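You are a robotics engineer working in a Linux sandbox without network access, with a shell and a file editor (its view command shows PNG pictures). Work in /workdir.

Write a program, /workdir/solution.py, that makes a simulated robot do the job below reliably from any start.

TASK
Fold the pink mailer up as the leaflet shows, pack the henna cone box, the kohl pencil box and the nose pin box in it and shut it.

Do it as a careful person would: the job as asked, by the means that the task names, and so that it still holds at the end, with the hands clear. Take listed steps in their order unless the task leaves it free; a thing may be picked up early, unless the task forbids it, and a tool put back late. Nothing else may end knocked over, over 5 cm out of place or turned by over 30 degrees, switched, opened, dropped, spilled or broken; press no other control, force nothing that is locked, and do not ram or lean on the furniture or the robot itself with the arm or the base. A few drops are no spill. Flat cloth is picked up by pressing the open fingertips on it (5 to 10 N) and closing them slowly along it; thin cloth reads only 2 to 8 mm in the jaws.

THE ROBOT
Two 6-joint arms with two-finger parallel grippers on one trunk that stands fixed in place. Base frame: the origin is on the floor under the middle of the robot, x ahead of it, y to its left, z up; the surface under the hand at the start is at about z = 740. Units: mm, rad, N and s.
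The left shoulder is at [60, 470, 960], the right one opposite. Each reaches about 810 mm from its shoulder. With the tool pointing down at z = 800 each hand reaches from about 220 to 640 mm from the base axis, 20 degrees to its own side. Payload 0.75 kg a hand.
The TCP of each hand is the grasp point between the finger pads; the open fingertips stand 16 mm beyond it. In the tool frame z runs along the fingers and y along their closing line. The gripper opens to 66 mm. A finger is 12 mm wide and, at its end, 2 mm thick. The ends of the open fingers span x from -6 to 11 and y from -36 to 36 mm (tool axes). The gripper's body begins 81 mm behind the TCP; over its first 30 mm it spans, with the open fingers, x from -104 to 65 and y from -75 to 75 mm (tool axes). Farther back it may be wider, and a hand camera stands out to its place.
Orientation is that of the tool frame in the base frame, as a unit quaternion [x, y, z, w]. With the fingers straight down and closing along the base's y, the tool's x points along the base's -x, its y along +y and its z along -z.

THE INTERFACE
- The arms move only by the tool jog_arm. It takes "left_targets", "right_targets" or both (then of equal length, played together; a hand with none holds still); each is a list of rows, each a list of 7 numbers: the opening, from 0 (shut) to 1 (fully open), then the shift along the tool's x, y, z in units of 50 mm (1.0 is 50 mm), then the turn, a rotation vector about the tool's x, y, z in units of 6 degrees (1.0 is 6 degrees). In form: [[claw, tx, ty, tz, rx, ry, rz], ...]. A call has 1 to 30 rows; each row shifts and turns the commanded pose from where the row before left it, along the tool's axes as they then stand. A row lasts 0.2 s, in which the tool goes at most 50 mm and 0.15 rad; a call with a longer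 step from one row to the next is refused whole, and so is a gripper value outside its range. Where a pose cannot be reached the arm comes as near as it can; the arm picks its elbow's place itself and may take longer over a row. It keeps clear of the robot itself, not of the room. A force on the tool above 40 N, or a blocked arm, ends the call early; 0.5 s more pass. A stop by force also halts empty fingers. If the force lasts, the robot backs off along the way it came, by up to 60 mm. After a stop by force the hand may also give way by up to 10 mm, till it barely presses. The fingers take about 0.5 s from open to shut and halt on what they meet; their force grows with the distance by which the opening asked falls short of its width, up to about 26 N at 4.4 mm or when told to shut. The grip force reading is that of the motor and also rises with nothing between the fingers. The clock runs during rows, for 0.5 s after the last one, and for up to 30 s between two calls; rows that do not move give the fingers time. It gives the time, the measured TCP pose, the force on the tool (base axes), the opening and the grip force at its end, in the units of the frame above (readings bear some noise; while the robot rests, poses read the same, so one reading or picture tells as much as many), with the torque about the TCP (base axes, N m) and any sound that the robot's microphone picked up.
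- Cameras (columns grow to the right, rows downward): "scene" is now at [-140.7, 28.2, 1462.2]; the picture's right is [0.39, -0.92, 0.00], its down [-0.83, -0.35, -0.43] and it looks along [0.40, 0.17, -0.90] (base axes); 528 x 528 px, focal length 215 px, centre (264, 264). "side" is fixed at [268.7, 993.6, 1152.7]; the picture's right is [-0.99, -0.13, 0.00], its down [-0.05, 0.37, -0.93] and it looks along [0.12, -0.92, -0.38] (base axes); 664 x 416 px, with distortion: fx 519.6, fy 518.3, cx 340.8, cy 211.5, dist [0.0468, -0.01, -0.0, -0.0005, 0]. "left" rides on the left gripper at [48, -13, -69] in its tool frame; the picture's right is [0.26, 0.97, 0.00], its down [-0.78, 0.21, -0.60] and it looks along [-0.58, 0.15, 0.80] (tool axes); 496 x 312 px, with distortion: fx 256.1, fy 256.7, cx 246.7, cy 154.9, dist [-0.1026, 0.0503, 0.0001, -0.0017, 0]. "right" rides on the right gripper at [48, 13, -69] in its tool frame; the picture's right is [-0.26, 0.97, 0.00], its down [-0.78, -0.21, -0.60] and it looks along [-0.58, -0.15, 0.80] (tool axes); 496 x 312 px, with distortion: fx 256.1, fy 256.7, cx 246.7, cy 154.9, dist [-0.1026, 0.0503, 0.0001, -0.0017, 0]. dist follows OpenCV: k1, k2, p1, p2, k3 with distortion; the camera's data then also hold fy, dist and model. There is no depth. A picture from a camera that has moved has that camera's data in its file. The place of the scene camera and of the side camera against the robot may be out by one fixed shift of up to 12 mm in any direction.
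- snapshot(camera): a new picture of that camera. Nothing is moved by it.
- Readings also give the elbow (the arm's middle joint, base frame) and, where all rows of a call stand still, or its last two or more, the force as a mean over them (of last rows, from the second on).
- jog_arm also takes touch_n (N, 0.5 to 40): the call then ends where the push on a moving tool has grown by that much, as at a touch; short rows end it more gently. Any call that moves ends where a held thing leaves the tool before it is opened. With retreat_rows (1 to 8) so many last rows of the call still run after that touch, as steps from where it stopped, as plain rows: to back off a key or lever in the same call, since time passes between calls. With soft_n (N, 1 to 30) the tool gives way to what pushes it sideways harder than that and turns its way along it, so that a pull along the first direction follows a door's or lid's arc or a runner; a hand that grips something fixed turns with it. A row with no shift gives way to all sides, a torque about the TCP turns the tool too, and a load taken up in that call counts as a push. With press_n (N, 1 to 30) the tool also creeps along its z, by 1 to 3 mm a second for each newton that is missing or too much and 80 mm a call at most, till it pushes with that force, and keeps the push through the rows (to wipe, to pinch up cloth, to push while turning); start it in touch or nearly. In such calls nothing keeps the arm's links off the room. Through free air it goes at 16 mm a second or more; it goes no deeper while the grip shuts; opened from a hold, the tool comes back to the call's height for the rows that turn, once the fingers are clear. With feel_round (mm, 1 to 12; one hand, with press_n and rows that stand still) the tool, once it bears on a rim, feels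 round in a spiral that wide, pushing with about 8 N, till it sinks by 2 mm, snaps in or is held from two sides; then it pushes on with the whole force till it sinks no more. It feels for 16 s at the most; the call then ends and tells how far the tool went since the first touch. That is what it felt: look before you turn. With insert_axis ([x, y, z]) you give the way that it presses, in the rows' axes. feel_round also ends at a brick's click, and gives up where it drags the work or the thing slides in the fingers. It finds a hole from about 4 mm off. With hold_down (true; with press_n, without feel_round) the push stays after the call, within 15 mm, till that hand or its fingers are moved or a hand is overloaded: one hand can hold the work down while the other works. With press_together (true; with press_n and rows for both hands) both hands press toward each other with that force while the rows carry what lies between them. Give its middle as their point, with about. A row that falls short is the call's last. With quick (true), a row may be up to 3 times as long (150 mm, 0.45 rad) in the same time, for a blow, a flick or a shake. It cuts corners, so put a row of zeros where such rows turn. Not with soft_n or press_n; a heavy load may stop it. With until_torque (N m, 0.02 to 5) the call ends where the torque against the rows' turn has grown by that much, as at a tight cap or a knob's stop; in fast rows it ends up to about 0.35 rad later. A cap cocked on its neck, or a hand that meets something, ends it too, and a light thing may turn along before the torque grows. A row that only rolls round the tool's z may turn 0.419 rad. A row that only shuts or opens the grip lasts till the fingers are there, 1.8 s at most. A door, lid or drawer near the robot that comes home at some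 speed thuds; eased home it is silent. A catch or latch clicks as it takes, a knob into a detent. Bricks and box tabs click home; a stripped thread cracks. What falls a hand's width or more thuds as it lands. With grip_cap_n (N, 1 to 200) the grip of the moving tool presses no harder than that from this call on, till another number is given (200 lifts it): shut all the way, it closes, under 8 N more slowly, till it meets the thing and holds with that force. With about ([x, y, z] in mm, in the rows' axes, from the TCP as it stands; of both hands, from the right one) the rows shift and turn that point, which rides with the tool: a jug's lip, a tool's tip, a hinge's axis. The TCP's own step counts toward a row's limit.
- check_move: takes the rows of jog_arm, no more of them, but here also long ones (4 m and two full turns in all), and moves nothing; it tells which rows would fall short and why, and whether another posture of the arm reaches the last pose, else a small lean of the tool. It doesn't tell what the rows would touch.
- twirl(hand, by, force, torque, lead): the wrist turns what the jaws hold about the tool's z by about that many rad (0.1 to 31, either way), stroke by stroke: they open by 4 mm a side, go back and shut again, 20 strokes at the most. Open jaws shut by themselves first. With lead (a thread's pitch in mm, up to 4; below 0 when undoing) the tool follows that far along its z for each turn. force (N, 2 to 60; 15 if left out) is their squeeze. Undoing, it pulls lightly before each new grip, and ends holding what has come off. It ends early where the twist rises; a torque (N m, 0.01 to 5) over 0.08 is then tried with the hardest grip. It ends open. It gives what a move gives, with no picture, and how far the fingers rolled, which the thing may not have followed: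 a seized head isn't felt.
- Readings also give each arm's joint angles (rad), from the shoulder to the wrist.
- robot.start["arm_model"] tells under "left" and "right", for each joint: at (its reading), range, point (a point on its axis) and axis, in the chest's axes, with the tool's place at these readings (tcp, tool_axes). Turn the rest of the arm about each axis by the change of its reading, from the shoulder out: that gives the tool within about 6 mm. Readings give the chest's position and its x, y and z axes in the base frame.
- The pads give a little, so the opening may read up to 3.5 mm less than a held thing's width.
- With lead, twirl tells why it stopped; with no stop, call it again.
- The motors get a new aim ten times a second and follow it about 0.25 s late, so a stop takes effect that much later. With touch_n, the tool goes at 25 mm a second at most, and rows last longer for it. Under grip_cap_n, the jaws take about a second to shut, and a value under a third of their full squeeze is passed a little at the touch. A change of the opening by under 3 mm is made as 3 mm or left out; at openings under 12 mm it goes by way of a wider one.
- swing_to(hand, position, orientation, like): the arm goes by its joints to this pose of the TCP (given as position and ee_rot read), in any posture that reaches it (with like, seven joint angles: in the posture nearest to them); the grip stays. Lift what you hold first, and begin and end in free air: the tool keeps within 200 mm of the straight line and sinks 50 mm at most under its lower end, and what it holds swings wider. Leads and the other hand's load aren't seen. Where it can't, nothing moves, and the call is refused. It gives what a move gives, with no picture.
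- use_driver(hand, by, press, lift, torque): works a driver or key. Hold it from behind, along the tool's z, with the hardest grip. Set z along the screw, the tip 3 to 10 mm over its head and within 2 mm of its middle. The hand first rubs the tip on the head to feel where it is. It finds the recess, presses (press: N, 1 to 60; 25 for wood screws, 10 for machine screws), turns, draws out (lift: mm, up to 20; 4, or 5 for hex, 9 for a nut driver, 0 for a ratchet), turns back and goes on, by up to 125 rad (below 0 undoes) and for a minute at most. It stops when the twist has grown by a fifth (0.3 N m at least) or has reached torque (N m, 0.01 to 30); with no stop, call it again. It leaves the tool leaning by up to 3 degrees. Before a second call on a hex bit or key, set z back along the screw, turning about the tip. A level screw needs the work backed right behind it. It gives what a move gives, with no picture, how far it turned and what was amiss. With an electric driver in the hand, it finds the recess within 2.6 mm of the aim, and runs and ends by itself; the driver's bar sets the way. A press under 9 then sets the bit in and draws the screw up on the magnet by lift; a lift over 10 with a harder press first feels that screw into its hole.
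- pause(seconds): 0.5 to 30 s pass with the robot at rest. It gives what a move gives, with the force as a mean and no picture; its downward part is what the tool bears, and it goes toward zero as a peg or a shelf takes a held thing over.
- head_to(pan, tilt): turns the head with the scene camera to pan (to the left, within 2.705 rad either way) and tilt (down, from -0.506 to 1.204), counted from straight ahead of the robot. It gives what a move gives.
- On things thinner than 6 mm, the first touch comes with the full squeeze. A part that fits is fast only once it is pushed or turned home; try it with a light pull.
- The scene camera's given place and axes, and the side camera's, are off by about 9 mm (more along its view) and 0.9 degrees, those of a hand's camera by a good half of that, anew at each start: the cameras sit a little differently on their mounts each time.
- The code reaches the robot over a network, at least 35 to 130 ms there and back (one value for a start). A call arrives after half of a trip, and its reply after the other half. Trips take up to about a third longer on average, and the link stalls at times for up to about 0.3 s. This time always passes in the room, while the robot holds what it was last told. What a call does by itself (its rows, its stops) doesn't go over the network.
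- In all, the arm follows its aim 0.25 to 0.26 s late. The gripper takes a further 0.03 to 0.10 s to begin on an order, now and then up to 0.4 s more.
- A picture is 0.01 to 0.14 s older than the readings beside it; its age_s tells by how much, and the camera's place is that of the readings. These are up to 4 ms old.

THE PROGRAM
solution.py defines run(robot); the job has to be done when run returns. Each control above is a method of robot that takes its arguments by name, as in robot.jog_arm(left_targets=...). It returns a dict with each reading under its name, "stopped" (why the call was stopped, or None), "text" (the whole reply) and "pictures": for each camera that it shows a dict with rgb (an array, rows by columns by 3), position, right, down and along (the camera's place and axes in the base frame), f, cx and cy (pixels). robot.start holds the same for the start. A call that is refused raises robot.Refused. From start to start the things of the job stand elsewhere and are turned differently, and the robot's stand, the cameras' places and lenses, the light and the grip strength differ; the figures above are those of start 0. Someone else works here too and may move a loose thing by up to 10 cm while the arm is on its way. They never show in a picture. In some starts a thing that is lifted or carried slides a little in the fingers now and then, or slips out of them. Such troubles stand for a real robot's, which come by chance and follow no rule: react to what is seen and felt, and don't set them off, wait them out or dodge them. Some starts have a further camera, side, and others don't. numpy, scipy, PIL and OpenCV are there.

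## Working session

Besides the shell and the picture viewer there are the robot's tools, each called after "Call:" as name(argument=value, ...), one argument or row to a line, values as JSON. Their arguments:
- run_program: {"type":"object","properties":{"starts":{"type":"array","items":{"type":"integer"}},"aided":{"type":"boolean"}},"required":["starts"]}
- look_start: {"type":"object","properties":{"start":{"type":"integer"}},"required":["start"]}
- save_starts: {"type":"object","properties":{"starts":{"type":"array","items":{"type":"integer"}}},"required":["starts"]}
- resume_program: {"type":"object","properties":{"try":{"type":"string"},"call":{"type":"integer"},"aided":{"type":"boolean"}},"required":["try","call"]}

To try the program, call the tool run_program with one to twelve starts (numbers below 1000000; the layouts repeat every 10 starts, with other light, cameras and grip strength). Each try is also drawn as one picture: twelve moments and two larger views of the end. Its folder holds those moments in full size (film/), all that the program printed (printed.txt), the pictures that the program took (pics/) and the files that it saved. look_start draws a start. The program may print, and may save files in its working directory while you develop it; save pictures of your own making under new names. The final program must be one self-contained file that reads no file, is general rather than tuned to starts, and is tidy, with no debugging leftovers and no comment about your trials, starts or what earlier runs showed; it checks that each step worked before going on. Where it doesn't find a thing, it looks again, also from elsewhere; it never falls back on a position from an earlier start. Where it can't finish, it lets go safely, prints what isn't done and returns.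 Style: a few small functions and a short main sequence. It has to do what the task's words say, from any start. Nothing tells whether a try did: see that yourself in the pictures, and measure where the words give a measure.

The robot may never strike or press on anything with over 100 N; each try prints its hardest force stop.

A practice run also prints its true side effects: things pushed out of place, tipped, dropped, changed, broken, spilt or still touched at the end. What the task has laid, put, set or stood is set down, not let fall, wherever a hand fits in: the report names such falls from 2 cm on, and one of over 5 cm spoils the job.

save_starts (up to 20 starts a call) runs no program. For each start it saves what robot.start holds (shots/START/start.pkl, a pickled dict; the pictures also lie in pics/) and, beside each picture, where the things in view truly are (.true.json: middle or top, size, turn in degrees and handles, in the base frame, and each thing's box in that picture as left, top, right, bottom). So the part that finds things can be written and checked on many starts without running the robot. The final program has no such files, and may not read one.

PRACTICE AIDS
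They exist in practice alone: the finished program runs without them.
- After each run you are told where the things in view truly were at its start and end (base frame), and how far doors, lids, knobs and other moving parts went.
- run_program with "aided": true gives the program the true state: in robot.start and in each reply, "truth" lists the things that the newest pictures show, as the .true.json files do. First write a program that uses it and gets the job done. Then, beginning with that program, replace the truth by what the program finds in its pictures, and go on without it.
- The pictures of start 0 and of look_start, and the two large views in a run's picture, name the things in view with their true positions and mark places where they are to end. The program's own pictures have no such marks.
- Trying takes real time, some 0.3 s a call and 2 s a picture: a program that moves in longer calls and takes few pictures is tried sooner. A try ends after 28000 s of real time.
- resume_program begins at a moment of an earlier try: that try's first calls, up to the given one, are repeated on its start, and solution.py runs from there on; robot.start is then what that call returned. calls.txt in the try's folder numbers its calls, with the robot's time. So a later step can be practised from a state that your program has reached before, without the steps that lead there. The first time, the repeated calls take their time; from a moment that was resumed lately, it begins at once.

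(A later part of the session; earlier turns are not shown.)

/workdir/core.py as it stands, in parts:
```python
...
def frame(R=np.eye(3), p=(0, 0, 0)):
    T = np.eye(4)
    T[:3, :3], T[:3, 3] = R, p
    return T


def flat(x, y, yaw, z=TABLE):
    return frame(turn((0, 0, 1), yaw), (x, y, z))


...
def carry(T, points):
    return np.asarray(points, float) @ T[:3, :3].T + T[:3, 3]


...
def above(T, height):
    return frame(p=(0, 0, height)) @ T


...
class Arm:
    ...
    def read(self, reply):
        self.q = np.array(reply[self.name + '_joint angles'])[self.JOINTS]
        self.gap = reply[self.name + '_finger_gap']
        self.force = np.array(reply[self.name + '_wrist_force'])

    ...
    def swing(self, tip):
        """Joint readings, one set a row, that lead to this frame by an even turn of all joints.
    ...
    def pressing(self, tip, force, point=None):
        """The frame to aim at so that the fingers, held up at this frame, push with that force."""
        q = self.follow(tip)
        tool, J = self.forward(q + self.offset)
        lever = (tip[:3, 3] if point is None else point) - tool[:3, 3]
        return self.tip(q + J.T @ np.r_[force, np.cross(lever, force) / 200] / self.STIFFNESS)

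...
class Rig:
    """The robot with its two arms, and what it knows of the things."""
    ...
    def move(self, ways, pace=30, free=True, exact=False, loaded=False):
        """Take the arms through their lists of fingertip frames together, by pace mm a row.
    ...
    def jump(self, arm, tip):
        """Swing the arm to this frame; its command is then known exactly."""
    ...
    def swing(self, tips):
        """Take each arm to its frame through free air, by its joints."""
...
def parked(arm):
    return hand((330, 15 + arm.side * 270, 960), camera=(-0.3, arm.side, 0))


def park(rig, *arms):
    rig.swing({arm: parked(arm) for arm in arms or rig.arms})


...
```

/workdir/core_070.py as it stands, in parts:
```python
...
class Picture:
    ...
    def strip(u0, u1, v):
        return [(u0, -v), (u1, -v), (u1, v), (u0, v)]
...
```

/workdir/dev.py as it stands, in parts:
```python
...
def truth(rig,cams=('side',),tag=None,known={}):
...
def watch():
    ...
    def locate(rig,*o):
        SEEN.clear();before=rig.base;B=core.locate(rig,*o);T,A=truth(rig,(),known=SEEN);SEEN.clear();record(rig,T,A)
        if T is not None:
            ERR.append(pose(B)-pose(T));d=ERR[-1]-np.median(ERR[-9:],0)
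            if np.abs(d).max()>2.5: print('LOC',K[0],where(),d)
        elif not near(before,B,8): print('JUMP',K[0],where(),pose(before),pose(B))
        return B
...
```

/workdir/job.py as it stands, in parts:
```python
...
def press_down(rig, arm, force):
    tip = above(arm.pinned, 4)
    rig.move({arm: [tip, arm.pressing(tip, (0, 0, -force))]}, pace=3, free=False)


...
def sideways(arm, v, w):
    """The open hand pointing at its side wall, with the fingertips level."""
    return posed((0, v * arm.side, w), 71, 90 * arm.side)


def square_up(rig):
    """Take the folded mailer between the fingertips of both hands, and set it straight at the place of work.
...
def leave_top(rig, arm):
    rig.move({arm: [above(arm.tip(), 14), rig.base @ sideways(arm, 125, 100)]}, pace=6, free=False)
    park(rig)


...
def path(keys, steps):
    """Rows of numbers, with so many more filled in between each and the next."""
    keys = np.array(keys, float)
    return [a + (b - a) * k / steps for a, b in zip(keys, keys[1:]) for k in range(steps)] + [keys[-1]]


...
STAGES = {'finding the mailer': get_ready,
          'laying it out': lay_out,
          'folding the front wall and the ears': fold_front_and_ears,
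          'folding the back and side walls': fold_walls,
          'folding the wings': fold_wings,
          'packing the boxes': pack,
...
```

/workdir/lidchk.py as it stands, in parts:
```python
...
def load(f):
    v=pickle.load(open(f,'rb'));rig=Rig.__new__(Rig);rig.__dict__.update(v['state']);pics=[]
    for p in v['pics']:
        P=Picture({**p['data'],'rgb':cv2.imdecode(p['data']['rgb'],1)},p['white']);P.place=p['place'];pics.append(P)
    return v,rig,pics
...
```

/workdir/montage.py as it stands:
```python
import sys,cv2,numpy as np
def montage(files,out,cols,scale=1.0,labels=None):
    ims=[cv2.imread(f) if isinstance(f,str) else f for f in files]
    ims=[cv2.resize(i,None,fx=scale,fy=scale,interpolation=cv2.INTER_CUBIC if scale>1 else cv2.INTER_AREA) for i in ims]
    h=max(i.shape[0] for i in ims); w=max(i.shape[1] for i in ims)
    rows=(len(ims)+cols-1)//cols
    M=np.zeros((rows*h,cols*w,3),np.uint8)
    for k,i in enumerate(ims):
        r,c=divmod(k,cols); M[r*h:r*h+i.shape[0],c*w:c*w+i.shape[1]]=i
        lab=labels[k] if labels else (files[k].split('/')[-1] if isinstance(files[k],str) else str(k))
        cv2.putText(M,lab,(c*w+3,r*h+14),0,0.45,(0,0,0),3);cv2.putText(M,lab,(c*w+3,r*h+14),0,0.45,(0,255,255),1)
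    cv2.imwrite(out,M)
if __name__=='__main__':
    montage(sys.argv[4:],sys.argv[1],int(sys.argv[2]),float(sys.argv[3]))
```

```bash
cd /workdir && cmp solution.py sol_091.py && echo same; python - <<'EOF'
import cv2,glob,os
from montage import montage
fs=sorted(glob.glob('runs/090_start73/pics/*_scene.png'),key=lambda f:int(os.path.basename(f).split('_')[0]))[-12:]
montage([cv2.resize(cv2.imread(f)[190:306,180:350],None,fx=2.4,fy=2.4,interpolation=cv2.INTER_CUBIC) for f in fs],'v/a.png',4,1,[os.path.basename(f) for f in fs])
EOF
grep -n "def square_up" -A58 job.py; grep -h "hold_top\|top " runs/08[67]_*/log.txt | head -50 | cut -c1-150
```

```text
same
350:def square_up(rig):
351-    """Take the folded mailer between the fingertips of both hands, and set it straight at the place of work.
352-
353-    Its frame is then known by the right hand's touch."""
354-    def both(base, v, height=0):
355-        return {arm: base @ sideways(arm, v, 52 + height) for arm in rig.arms}
356-    rig.grip({arm: JAW for arm in rig.arms}, rows=1, grip_cap_n=200)
357-    for _ in range(4):
358-        before = rig.base
359-        rig.swing(both(before, 122, 60))
360-        if near(before, locate(rig), 12):
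361-            break
362-    for base, v, pace in ((rig.base, 122, 15), (rig.base, 97, 4), (HOME, 97, 4)):
363-        rig.move({arm: [tip] for arm, tip in both(base, v).items()}, pace, free=False)
364-    rig.move({rig.left: [both(HOME, 125)[rig.left]]}, pace=4, free=False)
365-    felt = rig.right.tip() @ np.linalg.inv(sideways(rig.right, 101.3, 0))
366-    rig.move({arm: [both(HOME, 125, height)[arm] for height in (0, 60)] for arm in rig.arms}, pace=15, free=False)
367-    park(rig)
368-    seen = locate(rig)
369-    rig.base = flat(seen[0, 3], felt[1, 3], heading(seen))
370-    print('felt', felt[:2, 3], round(heading(felt), 1), 'seen', seen[:2, 3], round(heading(seen), 1))  # dbg
371-
372-
373-@contextlib.contextmanager
374-def hold_top(rig, arm):
375-    """Press on the narrow top of a side wall, clear of the way of the wing."""
376-    aim = 92.5
377-    for _ in range(4):
378-        square_up(rig)
379-        arm.pinned = rig.base @ sideways(arm, aim, 69)
380-        rig.swing({arm: rig.base @ sideways(arm, 125, 110)})
381-        rig.move({arm: [above(arm.pinned, 25), above(arm.pinned, 7)]}, pace=8, exact=True)
382-        press_down(rig, arm, 26)
383-        _, v, w = np.abs(carry(np.linalg.inv(rig.base), arm.tip()[:3, 3]))
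384-        print('top', aim, carry(np.linalg.inv(rig.base), arm.tip()[:3, 3]), arm.force)  # dbg
385-        if abs(v - 93.6) < 2.2 and w > 60:
386-            break
387-        aim += np.clip(93.6 - v, -1.5, 1.5)
388-        leave_top(rig, arm)
389-    else:
390-        raise Failed('the mailer cannot be held down')
391-    yield
392-    print('top', carry(np.linalg.inv(rig.base), arm.tip()[:3, 3]), arm.force)  # dbg
393-    leave_top(rig, arm)
394-
395-
396-def leave_top(rig, arm):
397-    rig.move({arm: [above(arm.tip(), 14), rig.base @ sideways(arm, 125, 100)]}, pace=6, free=False)
398-    park(rig)
399-
400-
401-def let_go(rig, arm, height=70):
402-    rig.move({arm: [arm.tip()]}, pace=6, free=False)
403-    rig.grip({arm: 30}, rows=3, grip_cap_n=200)
404-    rig.move({arm: [above(arm.tip(), height)]}, pace=10)
405-
406-
407-# ---------------------------------------------------------------- front wall and ears
408-
top 92.5 [ -1.5 -95.   68.7] [ 2.7  1.  26.7]
top [ -12.9 -104.8   39.7] [ 1.  -0.1  1.1]
top 92.5 [ -4.8 -92.8  70.5] [-1.4  0.3 28.7]
top [ -2.5 -93.1  71.1] [ 1.4  3.  25.7]
top 92.5 [ -3.  -92.6  70.3] [ 2.   1.4 24.5]
top [ -3.5 -92.6  70.1] [ 0.   3.3 28.5]
top 92.5 [ -5.5 -91.4  70.7] [ 1.3  3.4 25.3]
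top 94.0 [ -1.1 -96.1  69.3] [ 1.2  1.3 26.6]
top 92.5 [ -2.1 -92.7  71.2] [ 1.   1.  26.9]
top [ -2.1 -92.7  71.2] [ 1.4  1.7 28.4]
top 92.5 [ -0.5 -96.7  69.6] [ 1.6  0.9 26.5]
top 91.0 [ -0.4 -93.7  71.6] [ 2.6  1.9 25.6]
top [ -1.5 -93.4  71.2] [ 2.2  3.4 24.4]
top 92.5 [ -2.  -95.8  69.4] [ 3.3  0.8 25.8]
top [ -3.6 -95.9  68.6] [ 1.   0.  22.2]
top 92.5 [ -3.4 -92.1  71.5] [ 2.7  3.3 26.2]
top [ -3.9 -92.5  71. ] [ 2.1  4.5 27.3]
top 92.5 [ -3.9 -92.2  70.8] [ 1.5  3.6 28.8]
top [ -4.7 -92.6  70.2] [ 1.7  4.1 28.8]
top 92.5 [ -2.7 -95.7  67.7] [ 2.6  0.8 23.8]
top [ -1.9 -95.9  67.8] [ 2.7  0.9 26. ]
top 92.5 [ -3.9 -93.4  69.6] [ 1.4  1.3 23.8]
top [ -2.2 -97.5  67.2] [ 2.   0.8 21.1]
top 92.5 [ -2.6 -95.5  68.3] [ 1.8  0.1 24.2]
top [ -2.6 -95.5  68.3] [ 1.8  0.7 24.5]
top 92.5 [ -3.6 -93.8  69.7] [ 1.9  1.4 26. ]
top [ -3.2 -93.7  69.8] [ 2.4  1.5 27.6]
top 92.5 [ -1.4 -93.   71.2] [ 1.6  1.9 24.3]
top [ -1.3 -93.2  70.8] [ 1.9  3.5 24.3]
top 92.5 [ -1.6 -93.   71.3] [ 0.8  1.9 26.2]
top [ -3.2 -94.   70.6] [ 2.   1.5 23.8]
top 92.5 [ -2.1 -93.2  71.3] [ 2.   2.9 24.1]
top [ -2.6 -93.7  70.6] [ 3.6  1.9 24.2]
top 92.5 [ -1.7 -95.5  69.3] [ 3.   0.2 22.1]
top [ -1.  -95.6  69.1] [ 2.2 -0.8 25. ]
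top 92.5 [ -10.1 -106.1   41. ] [1.2 0.4 0.4]
top 91.0 [  2.3 -96.2  68.1] [ 2.4  0.4 25. ]
top 89.5 [ -0.2 -89.1  71.3] [ 2.7  4.  25.7]
top 91.0 [  1.1 -91.6  70.8] [ 1.9  2.8 28.7]
top [ -0.6 -92.2  70.4] [ 1.9  2.1 27.1]
top 92.5 [  2.2 -92.9  71.3] [ 2.6  2.7 26.6]
top [ -1.8 -92.7  71.3] [ 1.4  2.6 23.6]
top 92.5 [ -2.1 -93.3  71.7] [ 2.6  4.2 24.4]
top [ -1.9 -93.4  71.3] [ 2.9  3.2 23.8]
top 92.5 [ -3.2 -93.6  70.5] [ 2.6  2.8 22.8]
top [ -3.2 -93.4  70.9] [ 2.1  3.1 24.7]
top 92.5 [ -3.  -91.6  70.7] [ 1.9  2.8 23.6]
top [ -3.2 -92.   69.8] [ 2.2  3.8 23.8]
top 92.5 [ -2.  -92.6  69.5] [ 2.1  2.  25.3]
top [ -6.  -92.5  70.3] [ 1.9  3.5 25.3]
```

View /workdir/v/a.png

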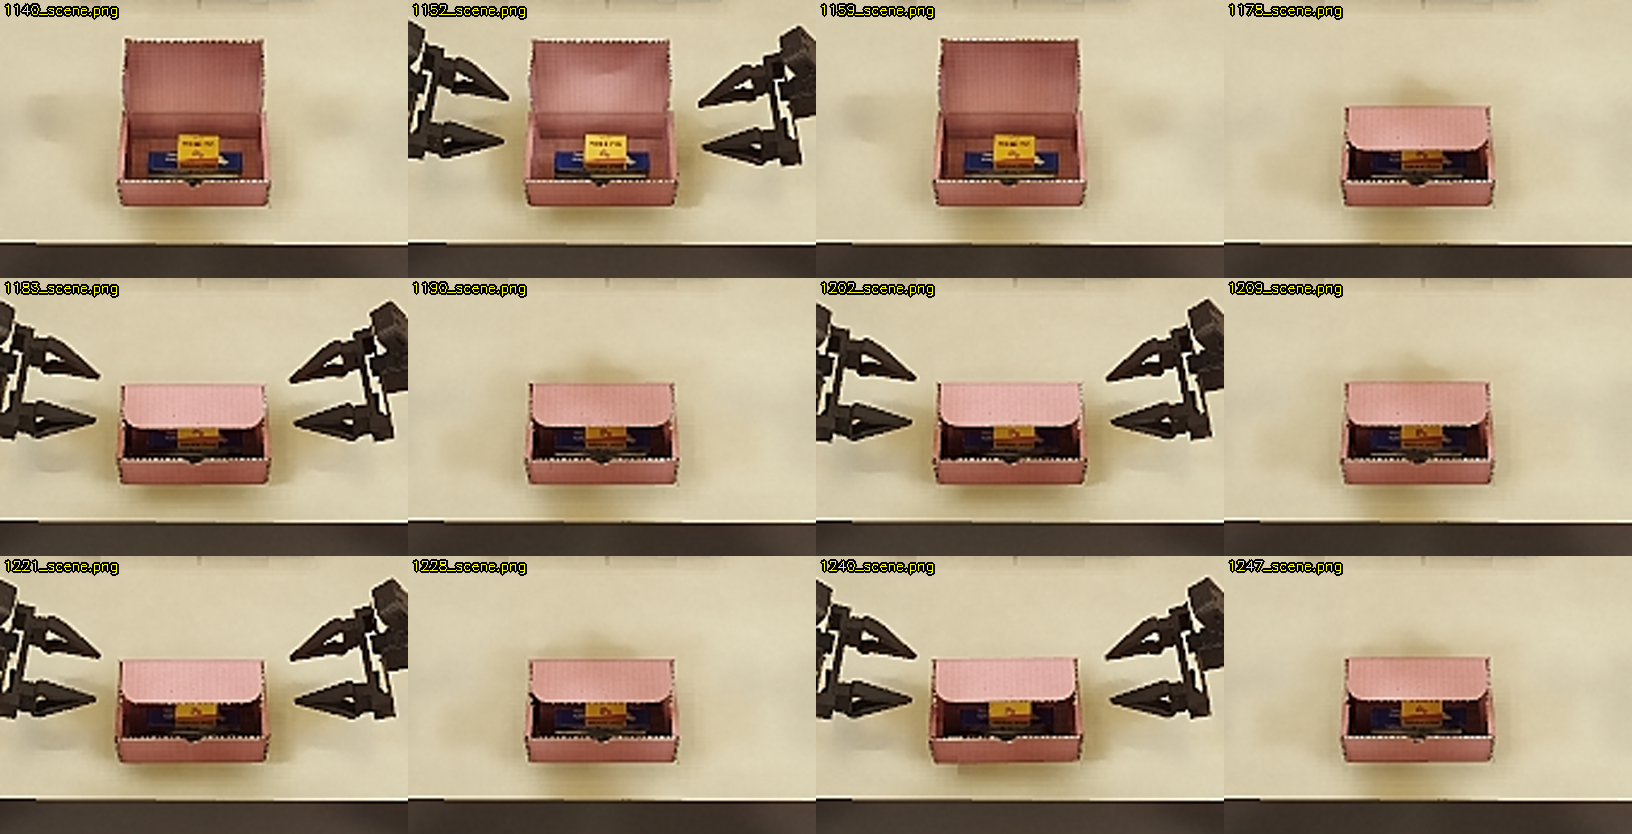

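View /workdir/runs/090_start75/film.png

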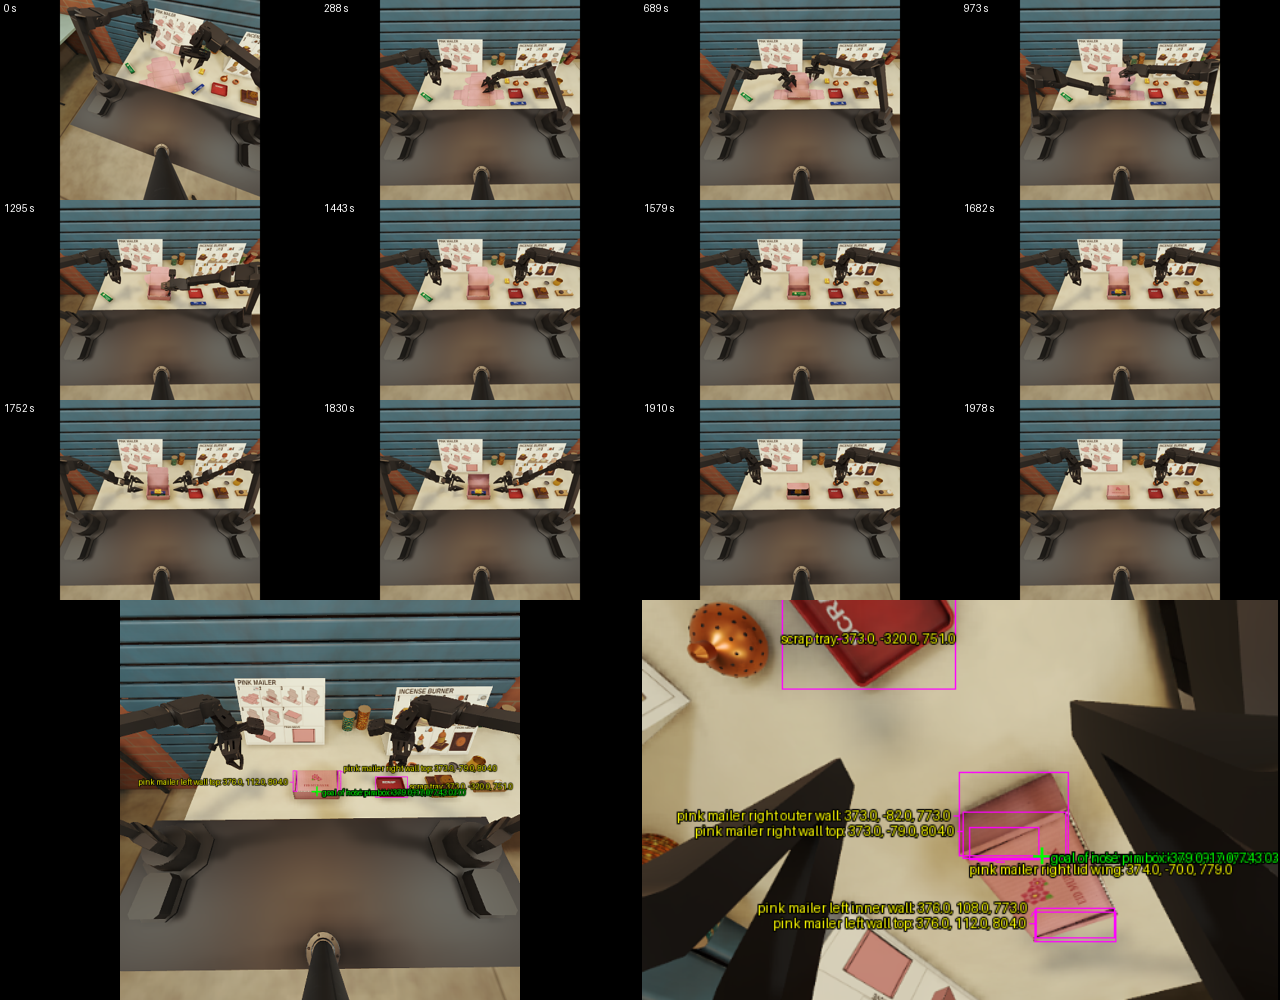

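```bash
cd /workdir && for d in runs/08[67]_*; do echo -n "${d#runs/} "; grep -h "^top\|^felt" $d/log.txt | python -c "
import sys,re
for l in sys.stdin:
    n=[float(x) for x in re.findall(r'-?\d+\.?\d*',l)]
    if l.startswith('felt'): f=n
    elif len(n)==7: print(f'{n[0]:.1f}>{-n[2]:.1f}(x{f[3]:.0f} d{f[1]-f[4]:.1f})',end=' ')
    else: print(f'end {-n[1]:.1f} |',end=' ')
print()"; done; tail -90 runs/090_start73/calls.txt | head -32 | tr '\n' ';'
cat > solution.py <<'EOF'
import sys; sys.path.insert(0,'/workdir')
import dev, job
def run(robot):
    dev.watch()
    for k in list(job.STAGES)[2:]: del job.STAGES[k]
    job.run(robot)
EOF
```

```text
086_start40 92.5>95.0(x350 d-2.3) end 104.8 | 92.5>92.8(x351 d-1.6) end 93.1 | 92.5>92.6(x352 d-0.7) end 92.6 | 92.5>91.4(x351 d-1.0) 94.0>96.1(x351 d-1.0) 92.5>92.7(x352 d-1.8) end 92.7 | 
086_start41 92.5>96.7(x360 d-0.5) 91.0>93.7(x360 d-0.8) end 93.4 | 92.5>95.8(x360 d-0.8) end 95.9 | 92.5>92.1(x364 d-1.2) end 92.5 | 92.5>92.2(x364 d-0.3) end 92.6 | 
086_start43 92.5>95.7(x354 d0.6) end 95.9 | 92.5>93.4(x353 d-0.9) end 97.5 | 92.5>95.5(x354 d-1.3) end 95.5 | 92.5>93.8(x353 d-0.9) end 93.7 | 
086_start44 
086_start45 
086_start46 92.5>93.0(x353 d-2.2) end 93.2 | 92.5>93.0(x353 d-1.7) end 94.0 | 92.5>93.2(x357 d-1.7) end 93.7 | 92.5>95.5(x356 d-1.1) end 95.6 | 
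086_start47 92.5>106.1(x357 d-3.3) 91.0>96.2(x357 d-2.8) 89.5>89.1(x357 d-2.2) 91.0>91.6(x357 d-2.6) end 92.2 | 92.5>92.9(x356 d-2.7) end 92.7 | 92.5>93.3(x364 d-2.2) end 93.4 | 92.5>93.6(x364 d-2.2) end 93.4 | 
086_start48 
086_start49 92.5>91.6(x361 d-1.0) end 92.0 | 92.5>92.6(x360 d-1.4) end 92.5 | 92.5>92.2(x360 d-1.0) end 92.1 | 92.5>95.3(x359 d-0.8) end 95.6 | 92.5>93.2(x360 d-1.4) end 92.9 | 
086_start52 92.5>92.9(x362 d-1.8) end 92.8 | 92.5>92.5(x362 d-1.1) end 93.9 | 92.5>96.2(x364 d-1.2) 91.0>91.5(x364 d-1.2) end 91.5 | 92.5>93.7(x363 d-0.9) end 93.1 | 92.5>92.7(x364 d-0.7) end 92.7 | 
087_start44 92.5>95.3(x370 d-3.6) end 96.3 | 92.5>95.2(x370 d-2.8) end 95.3 | 92.5>92.9(x369 d-3.2) end 93.0 | 92.5>93.1(x369 d-3.2) end 92.3 | 
087_start45 92.5>95.5(x361 d-2.7) end 106.7 | 92.5>106.9(x360 d-2.3) 91.0>92.7(x360 d-1.9) end 92.7 | 92.5>93.6(x362 d-1.4) end 93.6 | 92.5>93.4(x361 d-1.4) end 93.8 | 
087_start48 92.5>106.7(x361 d-2.8) 91.0>93.7(x361 d-1.9) end 93.8 | 92.5>95.2(x360 d-2.2) end 95.8 | 92.5>105.7(x364 d-2.3) 91.0>93.4(x365 d-2.0) end 93.4 | 92.5>96.5(x365 d-1.8) 91.0>93.7(x363 d-2.4) end 95.1 | 92.5>92.9(x367 d-2.4) end 92.9 | 
087_start50 92.5>105.4(x360 d-2.3) 91.0>91.9(x360 d-1.8) end 92.0 | 92.5>92.7(x360 d-1.3) end 92.2 | 92.5>92.7(x373 d-1.0) end 92.5 | 92.5>92.6(x372 d-2.0) end 92.5 | 
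087_start51 92.5>94.8(x363 d-0.2) end 95.4 | 92.5>92.6(x362 d0.2) end 92.3 | 92.5>92.6(x362 d-1.2) end 92.8 | 92.5>92.4(x362 d-0.9) end 92.3 | 92.5>92.3(x364 d-0.5) end 92.3 | 
087_start53 92.5>96.3(x356 d-0.1) 91.0>92.1(x357 d-0.6) end 91.7 | 92.5>93.2(x356 d-0.9) end 93.3 | 92.5>93.5(x366 d-0.8) end 93.0 | 92.5>93.7(x366 d-0.4) end 93.6 | 
087_start54 92.5>95.0(x362 d-3.3) end 95.3 | 92.5>92.7(x362 d-2.2) end 93.0 | 92.5>92.6(x378 d-1.7) end 92.7 | 92.5>92.7(x377 d-2.0) end 92.8 | 
087_start55 92.5>93.4(x360 d-2.2) end 93.6 | 92.5>92.9(x359 d-2.1) end 96.1 | 92.5>92.7(x350 d-0.9) end 92.9 | 92.5>91.2(x351 d0.1) 94.0>97.4(x350 d-0.2) 92.5>94.8(x349 d-1.3) end 95.8 | 
087_start56 92.5>92.8(x358 d-1.1) end 92.7 | 92.5>93.4(x357 d-0.1) end 93.0 | 92.5>92.3(x358 d-2.1) end 92.4 | 92.5>92.5(x357 d-1.0) end 92.9 | 
087_start57 92.5>92.5(x380 d-1.5) end 91.9 | 92.5>93.3(x379 d-1.6) end 93.5 | 92.5>91.7(x380 d-1.4) end 90.8 | 92.5>93.1(x377 d-1.9) end 93.2 | 
087_start58 
087_start59 92.5>93.4(x358 d-0.8) end 93.6 | 92.5>93.8(x358 d-0.5) end 95.6 | 92.5>94.8(x359 d-1.1) end 94.8 | 92.5>93.1(x358 d-0.9) end 93.2 | 
1136 1987.8 s jog_arm;1137 1988.6 s jog_arm;1138 1993.2 s pause;1139 1996.4 s jog_arm;1140 1997.2 s jog_arm;1141 2000.8 s jog_arm;1142 2005.3 s jog_arm;1143 2005.4 s snapshot;1144 2005.5 s snapshot;1145 2005.6 s snapshot;1146 2008.0 s jog_arm;1147 2012.6 s jog_arm;1148 2012.7 s snapshot;1149 2014.6 s jog_arm;1150 2016.6 s jog_arm;1151 2019.1 s jog_arm;1152 2021.3 s jog_arm;1153 2023.4 s jog_arm;1154 2027.8 s jog_arm;1155 2027.9 s snapshot;1156 2028.0 s snapshot;1157 2028.1 s snapshot;1158 2033.3 s jog_arm;1159 2035.5 s jog_arm;1160 2036.3 s jog_arm;1161 2037.1 s jog_arm;1162 2040.9 s jog_arm;1163 2044.5 s jog_arm;1164 2049.0 s jog_arm;1165 2049.8 s jog_arm;1166 2054.4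 s jog_arm;1167 2054.5 s snapshot;
```

Call:
run_program(
  starts=[73],
  aided=true,
)

```text
start 73: the program ran to its end; ended at 239 s after 168 calls; force stops 0; side effects: none; picture: runs/091_start73/film.png
truly, at the start (base frame, mm): pink mailer middle [340.0, -124.0, 741.0], turned -73.0 degrees; henna cone box middle [592.0, 347.0, 749.0], turned 103.0 degrees; pink mailer inside top [344.0, -123.0, 743.0], turned -73.0 degrees; kohl pencil box middle [602.0, -350.0, 748.0], turned -88.0 degrees; nose pin box middle [503.0, -296.0, 749.0], turned 0.0 degrees; pink mailer right wall top middle [389.0, -281.0, 741.0], turned to 0.0 degrees (shut 90.0, open 0.0); pink mailer right outer wall middle [379.0, -248.0, 741.0], turned to -0.0 degrees (shut 90.0, open 0.0); pink mailer left inner wall middle [280.0, 66.0, 741.0], turned to 0.0 degrees (shut 90.0, open 0.0); pink mailer right inner wall middle [400.0, -314.0, 741.0], turned to 0.0 degrees (shut 90.0, open 0.0); pink mailer left wall top middle [290.0, 33.0, 741.0], turned to 0.0 degrees (shut 90.0, open 0.0); pink mailer right front ear middle [293.0, -264.0, 741.0], turned to -0.0 degrees (shut 90.0, open 0.0); pink mailer left outer wall middle [301.0, 0.0, 741.0], turned to -0.0 degrees (shut 90.0, open 0.0); pink mailer right back ear middle [459.0, -212.0, 741.0], turned to 0.0 degrees (shut 90.0, open 0.0); pink mailer left front ear middle [221.0, -36.0, 741.0], turned to -0.0 degrees (shut 90.0, open 0.0); pink mailer left back ear middle [386.0, 16.0, 741.0], turned to 0.0 degrees (shut 90.0, open 0.0); pink mailer front wall middle [256.0, -150.0, 741.0], turned to 0.0 degrees (shut 90.0, open 0.0)
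truly, at the end (base frame, mm): pink mailer middle [367.0, 14.0, 742.0], turned -90.0 degrees; henna cone box middle [592.0, 347.0, 749.0], turned 103.0 degrees; pink mailer inside top [371.0, 14.0, 743.0], turned -90.0 degrees; kohl pencil box middle [602.0, -350.0, 748.0], turned -88.0 degrees; nose pin box middle [324.0, -414.0, 749.0], turned -4.0 degrees; pink mailer left inner wall middle [365.0, 213.0, 742.0], turned to -0.0 degrees (shut 90.0, open 0.0); pink mailer right inner wall middle [368.0, -185.0, 742.0], turned to -0.0 degrees (shut 90.0, open 0.0); pink mailer left wall top middle [365.0, 179.0, 742.0], turned to 0.2 degrees (shut 90.0, open 0.0); pink mailer right wall top middle [368.0, -151.0, 742.0], turned to 0.1 degrees (shut 90.0, open 0.0); pink mailer left outer wall middle [366.0, 144.0, 742.0], turned to -0.0 degrees (shut 90.0, open 0.0); pink mailer right outer wall middle [367.0, -116.0, 742.0], turned to -0.0 degrees (shut 90.0, open 0.0); pink mailer right front ear middle [281.0, -106.0, 742.0], turned to 0.0 degrees (shut 90.0, open 0.0); pink mailer left front ear middle [279.0, 134.0, 742.0], turned to 0.0 degrees (shut 90.0, open 0.0); pink mailer left back ear middle [452.0, 135.0, 742.0], turned to 0.0 degrees (shut 90.0, open 0.0); pink mailer right back ear middle [454.0, -105.0, 742.0], turned to 0.0 degrees (shut 90.0, open 0.0); scrap tray middle [423.0, -470.0, 751.0], turned -90.0 degrees
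truly, parts that move: pink mailer right wall top turns from 90 (shut) to 0 (open) degrees: 0 at the start, 0 to 0.1 on the way, 0.1 at the end; pink mailer right outer wall turns from 90 (shut) to 0 (open) degrees: -0 at the start, -0 to -0 on the way, -0 at the end; pink mailer left inner wall turns from 90 (shut) to 0 (open) degrees: 0 at the start, 0 to 0 on the way, -0 at the end; pink mailer right inner wall turns from 90 (shut) to 0 (open) degrees: 0 at the start, 0 to 0 on the way, -0 at the end; pink mailer left wall top turns from 90 (shut) to 0 (open) degrees: 0 at the start, 0 to 0.2 on the way, 0.2 at the end; pink mailer right front ear turns from 90 (shut) to 0 (open) degrees: -0 at the start, -0 to -0 on the way, 0 at the end; pink mailer left outer wall turns from 90 (shut) to 0 (open) degrees: -0 at the start, -0 to -0 on the way, -0 at the end; pink mailer right back ear turns from 90 (shut) to 0 (open) degrees: 0 at the start, 0 to 0 on the way, 0 at the end
The mailer is folded, packed and shut.
```

```bash
cd /workdir && python - <<'EOF'
import glob,re
out=[]
for d in sorted(glob.glob('runs/08[67]_*')):
    cur=[]
    for l in open(d+'/trace.txt'):
        p=l.split()
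        if p[1].startswith('shut.hold_top'): cur.append(l.split('|')[1].strip()[:-4])
        elif p[1].startswith('hold_top.press_down'):
            r=l.split('|')[1].strip()[:-4];out.append((-int(r.split()[1]),d[-2:],cur[1:],r));cur=[]
for o in sorted(out)[::2]: print(o[1],' / '.join(o[2]),'=>',o[3])
EOF
ls runs/091_start73/*.pkl | tail -3
```

```text
47 1 -92 72 F-3,-2,2 / 1 -89 76 F-2,-2,2 => -0 -89 71 F3,4,26
55 2 -90 78 F-2,-1,2 / 1 -90 77 F3,1,-4 / -2 -93 73 F3,2,-3 => -4 -91 71 F2,3,22
41 2 -95 74 F-3,-2,2 / -1 -91 76 F-1,0,-4 / 2 -90 78 F3,2,-4 => -3 -92 72 F3,3,26
49 2 -92 76 F-3,-3,2 / -1 -93 74 F-0,-1,-2 / 1 -92 77 F-0,-1,-2 => -5 -92 70 F3,2,24
50 2 -92 78 F-2,-2,3 / 0 -92 75 F-2,-2,2 / -0 -91 75 F-2,-2,2 => -1 -92 72 F2,2,22
51 4 -92 76 F-1,-2,3 / 1 -93 75 F3,2,-3 => -0 -92 71 F1,1,24
52 4 -90 81 F-3,-2,2 / 2 -92 75 F1,-1,1 / 0 -93 73 F2,2,-3 => 0 -92 71 F2,2,21
56 4 -90 79 F-2,-2,3 / 2 -92 75 F2,0,-2 / -1 -94 71 F3,2,-4 => 0 -92 71 F2,2,25
57 1 -91 78 F-4,-2,2 / -0 -92 76 F0,1,1 => -3 -92 71 F2,3,24
40 0 -89 77 F-3,-2,3 / -2 -91 73 F2,1,-4 / -0 -93 73 F3,1,-4 => -2 -93 71 F1,1,27
43 2 -93 76 F-3,-2,2 / 2 -93 75 F-3,-1,2 / -1 -91 76 F0,0,-3 => -4 -93 70 F1,1,24
44 4 -92 78 F-3,-2,2 / 1 -93 75 F1,0,1 / -0 -92 73 F3,0,-2 => -2 -93 72 F0,1,26
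45 2 -93 74 F-3,-2,3 / 2 -93 75 F-2,-0,3 / -3 -92 76 F-1,-1,-1 => -4 -93 71 F3,2,26
46 3 -93 77 F-3,-1,3 / -2 -93 75 F2,0,2 / -1 -93 74 F1,0,-2 => -2 -93 71 F2,3,24
47 -2 -93 74 F-4,-2,3 / 1 -93 76 F-2,-1,2 => -2 -93 72 F3,4,24
48 3 -95 75 F-2,-2,2 / -2 -93 73 F-2,-1,2 / 1 -90 76 F0,-2,-3 => -3 -93 71 F3,2,28
49 2 -93 75 F-4,-2,2 / 0 -92 75 F-2,-2,2 => -2 -93 71 F3,3,25
50 2 -94 74 F-3,-2,3 / 0 -92 76 F-3,-2,2 => -1 -93 71 F2,3,25
50 3 -94 73 F-2,-2,3 / 1 -93 76 F1,1,2 => -2 -93 71 F-1,2,29
51 3 -93 76 F-3,-1,3 / 2 -92 75 F2,0,2 / -2 -93 74 F2,2,-3 => 0 -93 71 F1,2,25
52 5 -89 83 F-2,-2,4 / 2 -92 76 F1,1,1 / -0 -93 74 F3,1,-3 => 1 -93 71 F3,3,23
53 4 -92 80 F-2,-2,3 / -4 -93 74 F2,1,2 / 1 -92 75 F0,-0,-2 => -4 -93 70 F2,2,26
54 1 -92 78 F-2,-2,2 / 0 -92 76 F-1,-1,-1 => -6 -93 71 F1,1,27
55 2 -89 79 F-3,-3,1 / -1 -91 76 F1,2,1 / -0 -93 74 F3,0,-3 => -1 -93 71 F3,3,22
55 3 -89 79 F-2,-2,3 / -0 -91 77 F1,1,3 / -0 -93 75 F2,0,1 => -0 -93 71 F3,3,23
56 4 -91 80 F-3,-2,2 / 0 -93 76 F1,0,2 => -2 -93 70 F2,2,24
57 1 -90 80 F-4,-2,2 / -2 -91 77 F1,0,0 / -1 -93 74 F1,1,1 => -0 -93 71 F3,3,24
59 2 -93 75 F-2,-2,2 / 1 -92 75 F-2,-2,2 / -2 -92 75 F3,2,-3 => -1 -93 70 F2,2,25
41 3 -94 75 F-2,-1,2 / -1 -91 76 F-3,-2,2 / -2 -91 74 F1,-1,1 => -0 -94 72 F3,2,26
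45 4 -92 78 F-3,-1,3 / -4 -92 74 F-3,-1,2 / -1 -93 73 F3,1,-3 => -5 -94 71 F2,3,26
48 3 -95 73 F-3,-2,2 / -2 -92 75 F-2,-2,2 / -0 -90 76 F-2,-1,3 => -3 -94 71 F1,2,26
52 -1 -94 73 F-2,-2,3 / 1 -92 76 F-1,-0,-3 / 0 -92 77 F4,2,-3 => -2 -94 70 F4,3,26
59 3 -92 75 F-3,-3,3 / -1 -92 75 F-3,-1,2 / 0 -93 75 F4,2,-3 => -1 -94 70 F1,2,25
44 3 -91 80 F-3,-1,2 / 1 -92 76 F2,0,1 / -0 -93 74 F2,1,-2 => 0 -95 70 F-1,0,26
46 1 -94 77 F-4,-1,2 / -0 -92 75 F-4,-2,2 => -2 -95 69 F3,0,22
49 1 -93 74 F-2,-2,2 / -1 -92 75 F-1,-1,-1 => -3 -95 68 F1,0,24
54 3 -90 78 F-2,-2,3 / -1 -94 73 F3,1,-4 / -1 -92 74 F0,-1,-3 => -2 -95 69 F1,1,24
59 2 -92 74 F-3,-1,3 / -2 -92 74 F-1,-1,-2 / 0 -93 76 F3,1,-3 => -2 -95 68 F2,2,24
41 4 -95 74 F-2,-1,2 / -1 -92 75 F1,1,2 => -2 -96 69 F3,1,26
43 3 -93 76 F-2,-2,3 / -0 -93 75 F-3,-2,1 => -3 -96 68 F3,1,24
47 1 -94 72 F-4,-1,3 / 1 -90 76 F-3,-1,2 / -0 -91 76 F-3,-1,2 => 2 -96 68 F2,0,25
52 1 -91 78 F-3,-2,2 / 0 -92 75 F-4,-1,3 => -2 -96 69 F0,0,27
41 4 -93 76 F-3,-1,2 / 1 -94 76 F0,0,2 / 3 -91 77 F-2,-2,3 => -1 -97 70 F2,1,26
50 2 -93 76 F-3,-3,3 / 2 -93 76 F-3,-1,2 / 1 -93 76 F1,2,1 => -8 -105 45 F1,1,2
48 4 -97 70 F-3,-1,3 / -0 -93 73 F1,0,-3 / -4 -91 76 F0,-0,-4 => -14 -106 42 F1,1,0
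48 5 -95 74 F-3,-2,2 / -1 -92 75 F-3,-0,2 => -13 -107 39 F0,1,1
runs/091_start73/view008.pkl
runs/091_start73/view009.pkl
runs/091_start73/view010.pkl
```

```bash
cd /workdir && cat > solution.py <<'EOF'
import sys; sys.path.insert(0,'/workdir')
import dev, job, pickle, glob
from job import *
def run(robot):
    dev.watch()
    rig=Rig.__new__(Rig);rig.robot=robot
    rig.__dict__.update(pickle.load(open('/workdir/runs/091_start73/state_lay_out.pkl','rb'))[1])
    for f in sorted(glob.glob('/workdir/runs/087_start53/view*.pkl'))[::-1]:
        v=pickle.load(open(f,'rb'))
        if 'square_up' in v['tag']: break
    rig.angles=dict(v['prior']);rig.base=flat(338,16,0)
    for arm in rig.arms: rig.jump(arm,above(parked(arm),20))
    park(rig);job.locate(rig);arm=rig.right
    for k,inward in enumerate((0,4,0,4,0,4,6,2,6,2)):
        if k%2==0 or bad: square_up(rig)
        arm.pinned = rig.base @ sideways(arm, 92.5, 69)
        rig.swing({arm: rig.base @ sideways(arm, 125, 110)})
        rig.move({arm: [above(arm.pinned, 25), above(arm.pinned, 7)]}, pace=8, exact=True)
        h=carry(np.linalg.inv(rig.base), arm.tip()[:3, 3])
        tip = above(arm.pinned, 4)
        rig.move({arm: [tip, arm.pressing(tip, (0, inward, -26))]}, pace=3, free=False)
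        p=carry(np.linalg.inv(rig.base), arm.tip()[:3, 3]);bad=p[2]<60
        B,_=dev.truth(rig,('scene',),f'h{k}');m=rig.T.get('pink mailer',{})
        print(inward,h,p,arm.force,m.get('centre'),m.get('tilt'),rig.T.get('pink mailer left wall top',{}).get('centre'))
        leave_top(rig,arm)
EOF
ls runs/091_start73/state*
```

```text
runs/091_start73/state_get_ready.pkl
runs/091_start73/state_lay_out.pkl
```

Call:
resume_program(
  try="090_start73",
  call=1145,
  aided=true,
)

```text
start 73: the program ran to its end; ended at 2314 s after 133 calls; force stops 0; side effects: none; picture: runs/092_start73/film.png
truly, at the start (base frame, mm): pink mailer middle [340.0, -124.0, 741.0], turned -73.0 degrees; henna cone box middle [592.0, 347.0, 749.0], turned 103.0 degrees; pink mailer inside top [344.0, -123.0, 743.0], turned -73.0 degrees; kohl pencil box middle [602.0, -350.0, 748.0], turned -88.0 degrees; nose pin box middle [503.0, -296.0, 749.0], turned 0.0 degrees; pink mailer right wall top middle [389.0, -281.0, 741.0], turned to 0.0 degrees (shut 90.0, open 0.0); pink mailer right outer wall middle [379.0, -248.0, 741.0], turned to -0.0 degrees (shut 90.0, open 0.0); pink mailer left inner wall middle [280.0, 66.0, 741.0], turned to 0.0 degrees (shut 90.0, open 0.0); pink mailer right inner wall middle [400.0, -314.0, 741.0], turned to 0.0 degrees (shut 90.0, open 0.0); pink mailer left wall top middle [290.0, 33.0, 741.0], turned to 0.0 degrees (shut 90.0, open 0.0); pink mailer right front ear middle [293.0, -264.0, 741.0], turned to -0.0 degrees (shut 90.0, open 0.0); pink mailer left outer wall middle [301.0, 0.0, 741.0], turned to -0.0 degrees (shut 90.0, open 0.0); pink mailer right back ear middle [459.0, -212.0, 741.0], turned to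 0.0 degrees (shut 90.0, open 0.0); pink mailer left front ear middle [221.0, -36.0, 741.0], turned to -0.0 degrees (shut 90.0, open 0.0); pink mailer left back ear middle [386.0, 16.0, 741.0], turned to 0.0 degrees (shut 90.0, open 0.0); pink mailer front wall middle [256.0, -150.0, 741.0], turned to 0.0 degrees (shut 90.0, open 0.0)
truly, at the end (base frame, mm): pink mailer middle [335.0, 17.0, 741.0], turned -90.0 degrees; henna cone box middle [333.0, 18.0, 752.0], turned -91.0 degrees; pink mailer inside top [339.0, 17.0, 743.0], turned -90.0 degrees; kohl pencil box middle [330.0, 15.0, 769.0], turned -90.0 degrees; nose pin box middle [335.0, 11.0, 786.0], turned -92.0 degrees; pink mailer left lid wing middle [341.0, 104.0, 838.0], turned to 88.5 degrees (shut 90.0, open 0.0); pink mailer right lid wing middle [341.0, -70.0, 838.0], turned to 90.4 degrees (shut 90.0, open 0.0); pink mailer left wall top middle [335.0, 112.0, 804.0], turned to 90.9 degrees (shut 90.0, open 0.0); pink mailer right wall top middle [335.0, -78.0, 804.0], turned to 93.7 degrees (shut 90.0, open 0.0); pink mailer left outer wall middle [335.0, 115.0, 773.0], turned to 89.6 degrees (shut 90.0, open 0.0); pink mailer right outer wall middle [335.0, -82.0, 773.0], turned to 89.6 degrees (shut 90.0, open 0.0); pink mailer left front ear middle [304.0, 112.0, 772.0], turned to 89.5 degrees (shut 90.0, open 0.0); pink mailer left inner wall middle [335.0, 108.0, 773.0], turned to 88.5 degrees (shut 90.0, open 0.0); pink mailer right front ear middle [303.0, -78.0, 772.0], turned to 89.5 degrees (shut 90.0, open 0.0); pink mailer right inner wall middle [335.0, -75.0, 773.0], turned to 85.7 degrees (shut 90.0, open 0.0); pink mailer left back ear middle [366.0, 112.0, 771.0], turned to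 89.5 degrees (shut 90.0, open 0.0)
truly, parts that move: pink mailer right wall top turns from 90 (shut) to 0 (open) degrees: 0 at the start, -0.8 to 95.1 on the way, 93.7 at the end; pink mailer right outer wall turns from 90 (shut) to 0 (open) degrees: -0 at the start, -0.1 to 90.5 on the way, 89.6 at the end; pink mailer left inner wall turns from 90 (shut) to 0 (open) degrees: 0 at the start, 0 to 133.1 on the way, 88.5 at the end; pink mailer right inner wall turns from 90 (shut) to 0 (open) degrees: 0 at the start, 0 to 139.7 on the way, 85.7 at the end; pink mailer left wall top turns from 90 (shut) to 0 (open) degrees: 0 at the start, -3.8 to 94 on the way, 90.9 at the end; pink mailer right front ear turns from 90 (shut) to 0 (open) degrees: -0 at the start, -8.8 to 143.2 on the way, 89.5 at the end; pink mailer left outer wall turns from 90 (shut) to 0 (open) degrees: -0 at the start, -0 to 94.3 on the way, 89.6 at the end; pink mailer right back ear turns from 90 (shut) to 0 (open) degrees: 0 at the start, 0 to 152 on the way, 89.5 at the end
0 [ -0.2 -92.5  75.8] [ -4.4 -95.3  66.9] [ 1.4 -1.7 19.7] [336.0, 18.0, 741.0] 0 None
4 [ -0.7 -91.9  76.2] [ -7.7 -91.2  68.5] [ 0.9  2.3 22.2] [336.0, 18.0, 741.0] 0 None
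0 [ -1.1 -92.5  75.5] [ -4.9 -95.6  67.4] [ 2.  -0.6 22.4] [335.0, 17.0, 741.0] 0 None
4 [  0.4 -91.9  75.3] [ -8.  -91.3  68.8] [-0.1  0.6 22.3] [335.0, 17.0, 741.0] 0 None
0 [  0.1 -92.5  76.2] [ -4.1 -97.   66.6] [ 0.7  0.3 22.6] [335.0, 17.0, 741.0] 0 None
4 [ -0.  -92.5  77.1] [ -5.2 -94.9  67.4] [ 1.5 -2.7 20.4] [335.0, 18.0, 741.0] 0 None
6 [  0.8 -93.9  74.2] [-11.2 -89.6  67.6] [ 2.3  3.9 19.3] [335.0, 18.0, 742.0] 0 None
2 [ -0.  -92.2  77. ] [ -7.3 -92.2  68.1] [ 2.3  3.  22.4] [335.0, 18.0, 742.0] 0 None
6 [ -3.8 -92.4  72.4] [-11. -90.  68.] [ 1.6  0.9 21.2] [335.0, 17.0, 741.0] 0 None
2 [  0.7 -92.   75.9] [ -6.7 -93.5  67.4] [ 1.  -0.2 26.8] [335.0, 17.0, 741.0] 0 None
```

```bash
cd /workdir && python - <<'EOF'
s=open('solution.py').read()
s=s[:s.index('    for k,inward')]+'''    bad=True
    for k,mode in enumerate('BCBCBCBCBCBC'):
        if k%3==0 or bad: square_up(rig)
        at=lambda:carry(np.linalg.inv(rig.base), arm.tip()[:3, 3])
        want=arm.pinned = rig.base @ sideways(arm, 92.5, 69)
        rig.swing({arm: rig.base @ sideways(arm, 125, 110)})
        if mode=='B':
            rig.move({arm: [above(arm.pinned, 25), above(arm.pinned, 7)]}, pace=8, exact=True);h=at()
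            tip = above(arm.pinned, 4)
            rig.move({arm: [tip, arm.pressing(tip, (0, 0, -26))]}, pace=3, free=False, loaded=True)
        else:
            h=[]
            for _ in range(3):
                rig.move({arm: [above(arm.pinned, 30), above(arm.pinned, 9)]}, pace=8, free=False);h+=[at()]
                miss=(above(want,9)-arm.tip())[:3,3]
                if abs(miss[1])<0.6 and abs(miss[2])<1.5 or _==2: break
                arm.pinned=frame(p=miss)@arm.pinned
            press_down(rig,arm,26)
        p=at();bad=p[2]<60
        print(mode,*np.atleast_2d(h),'=>',p,arm.force)
        leave_top(rig,arm)
'''
open('solution.py','w').write(s)
EOF
```

```text
(no output)
```

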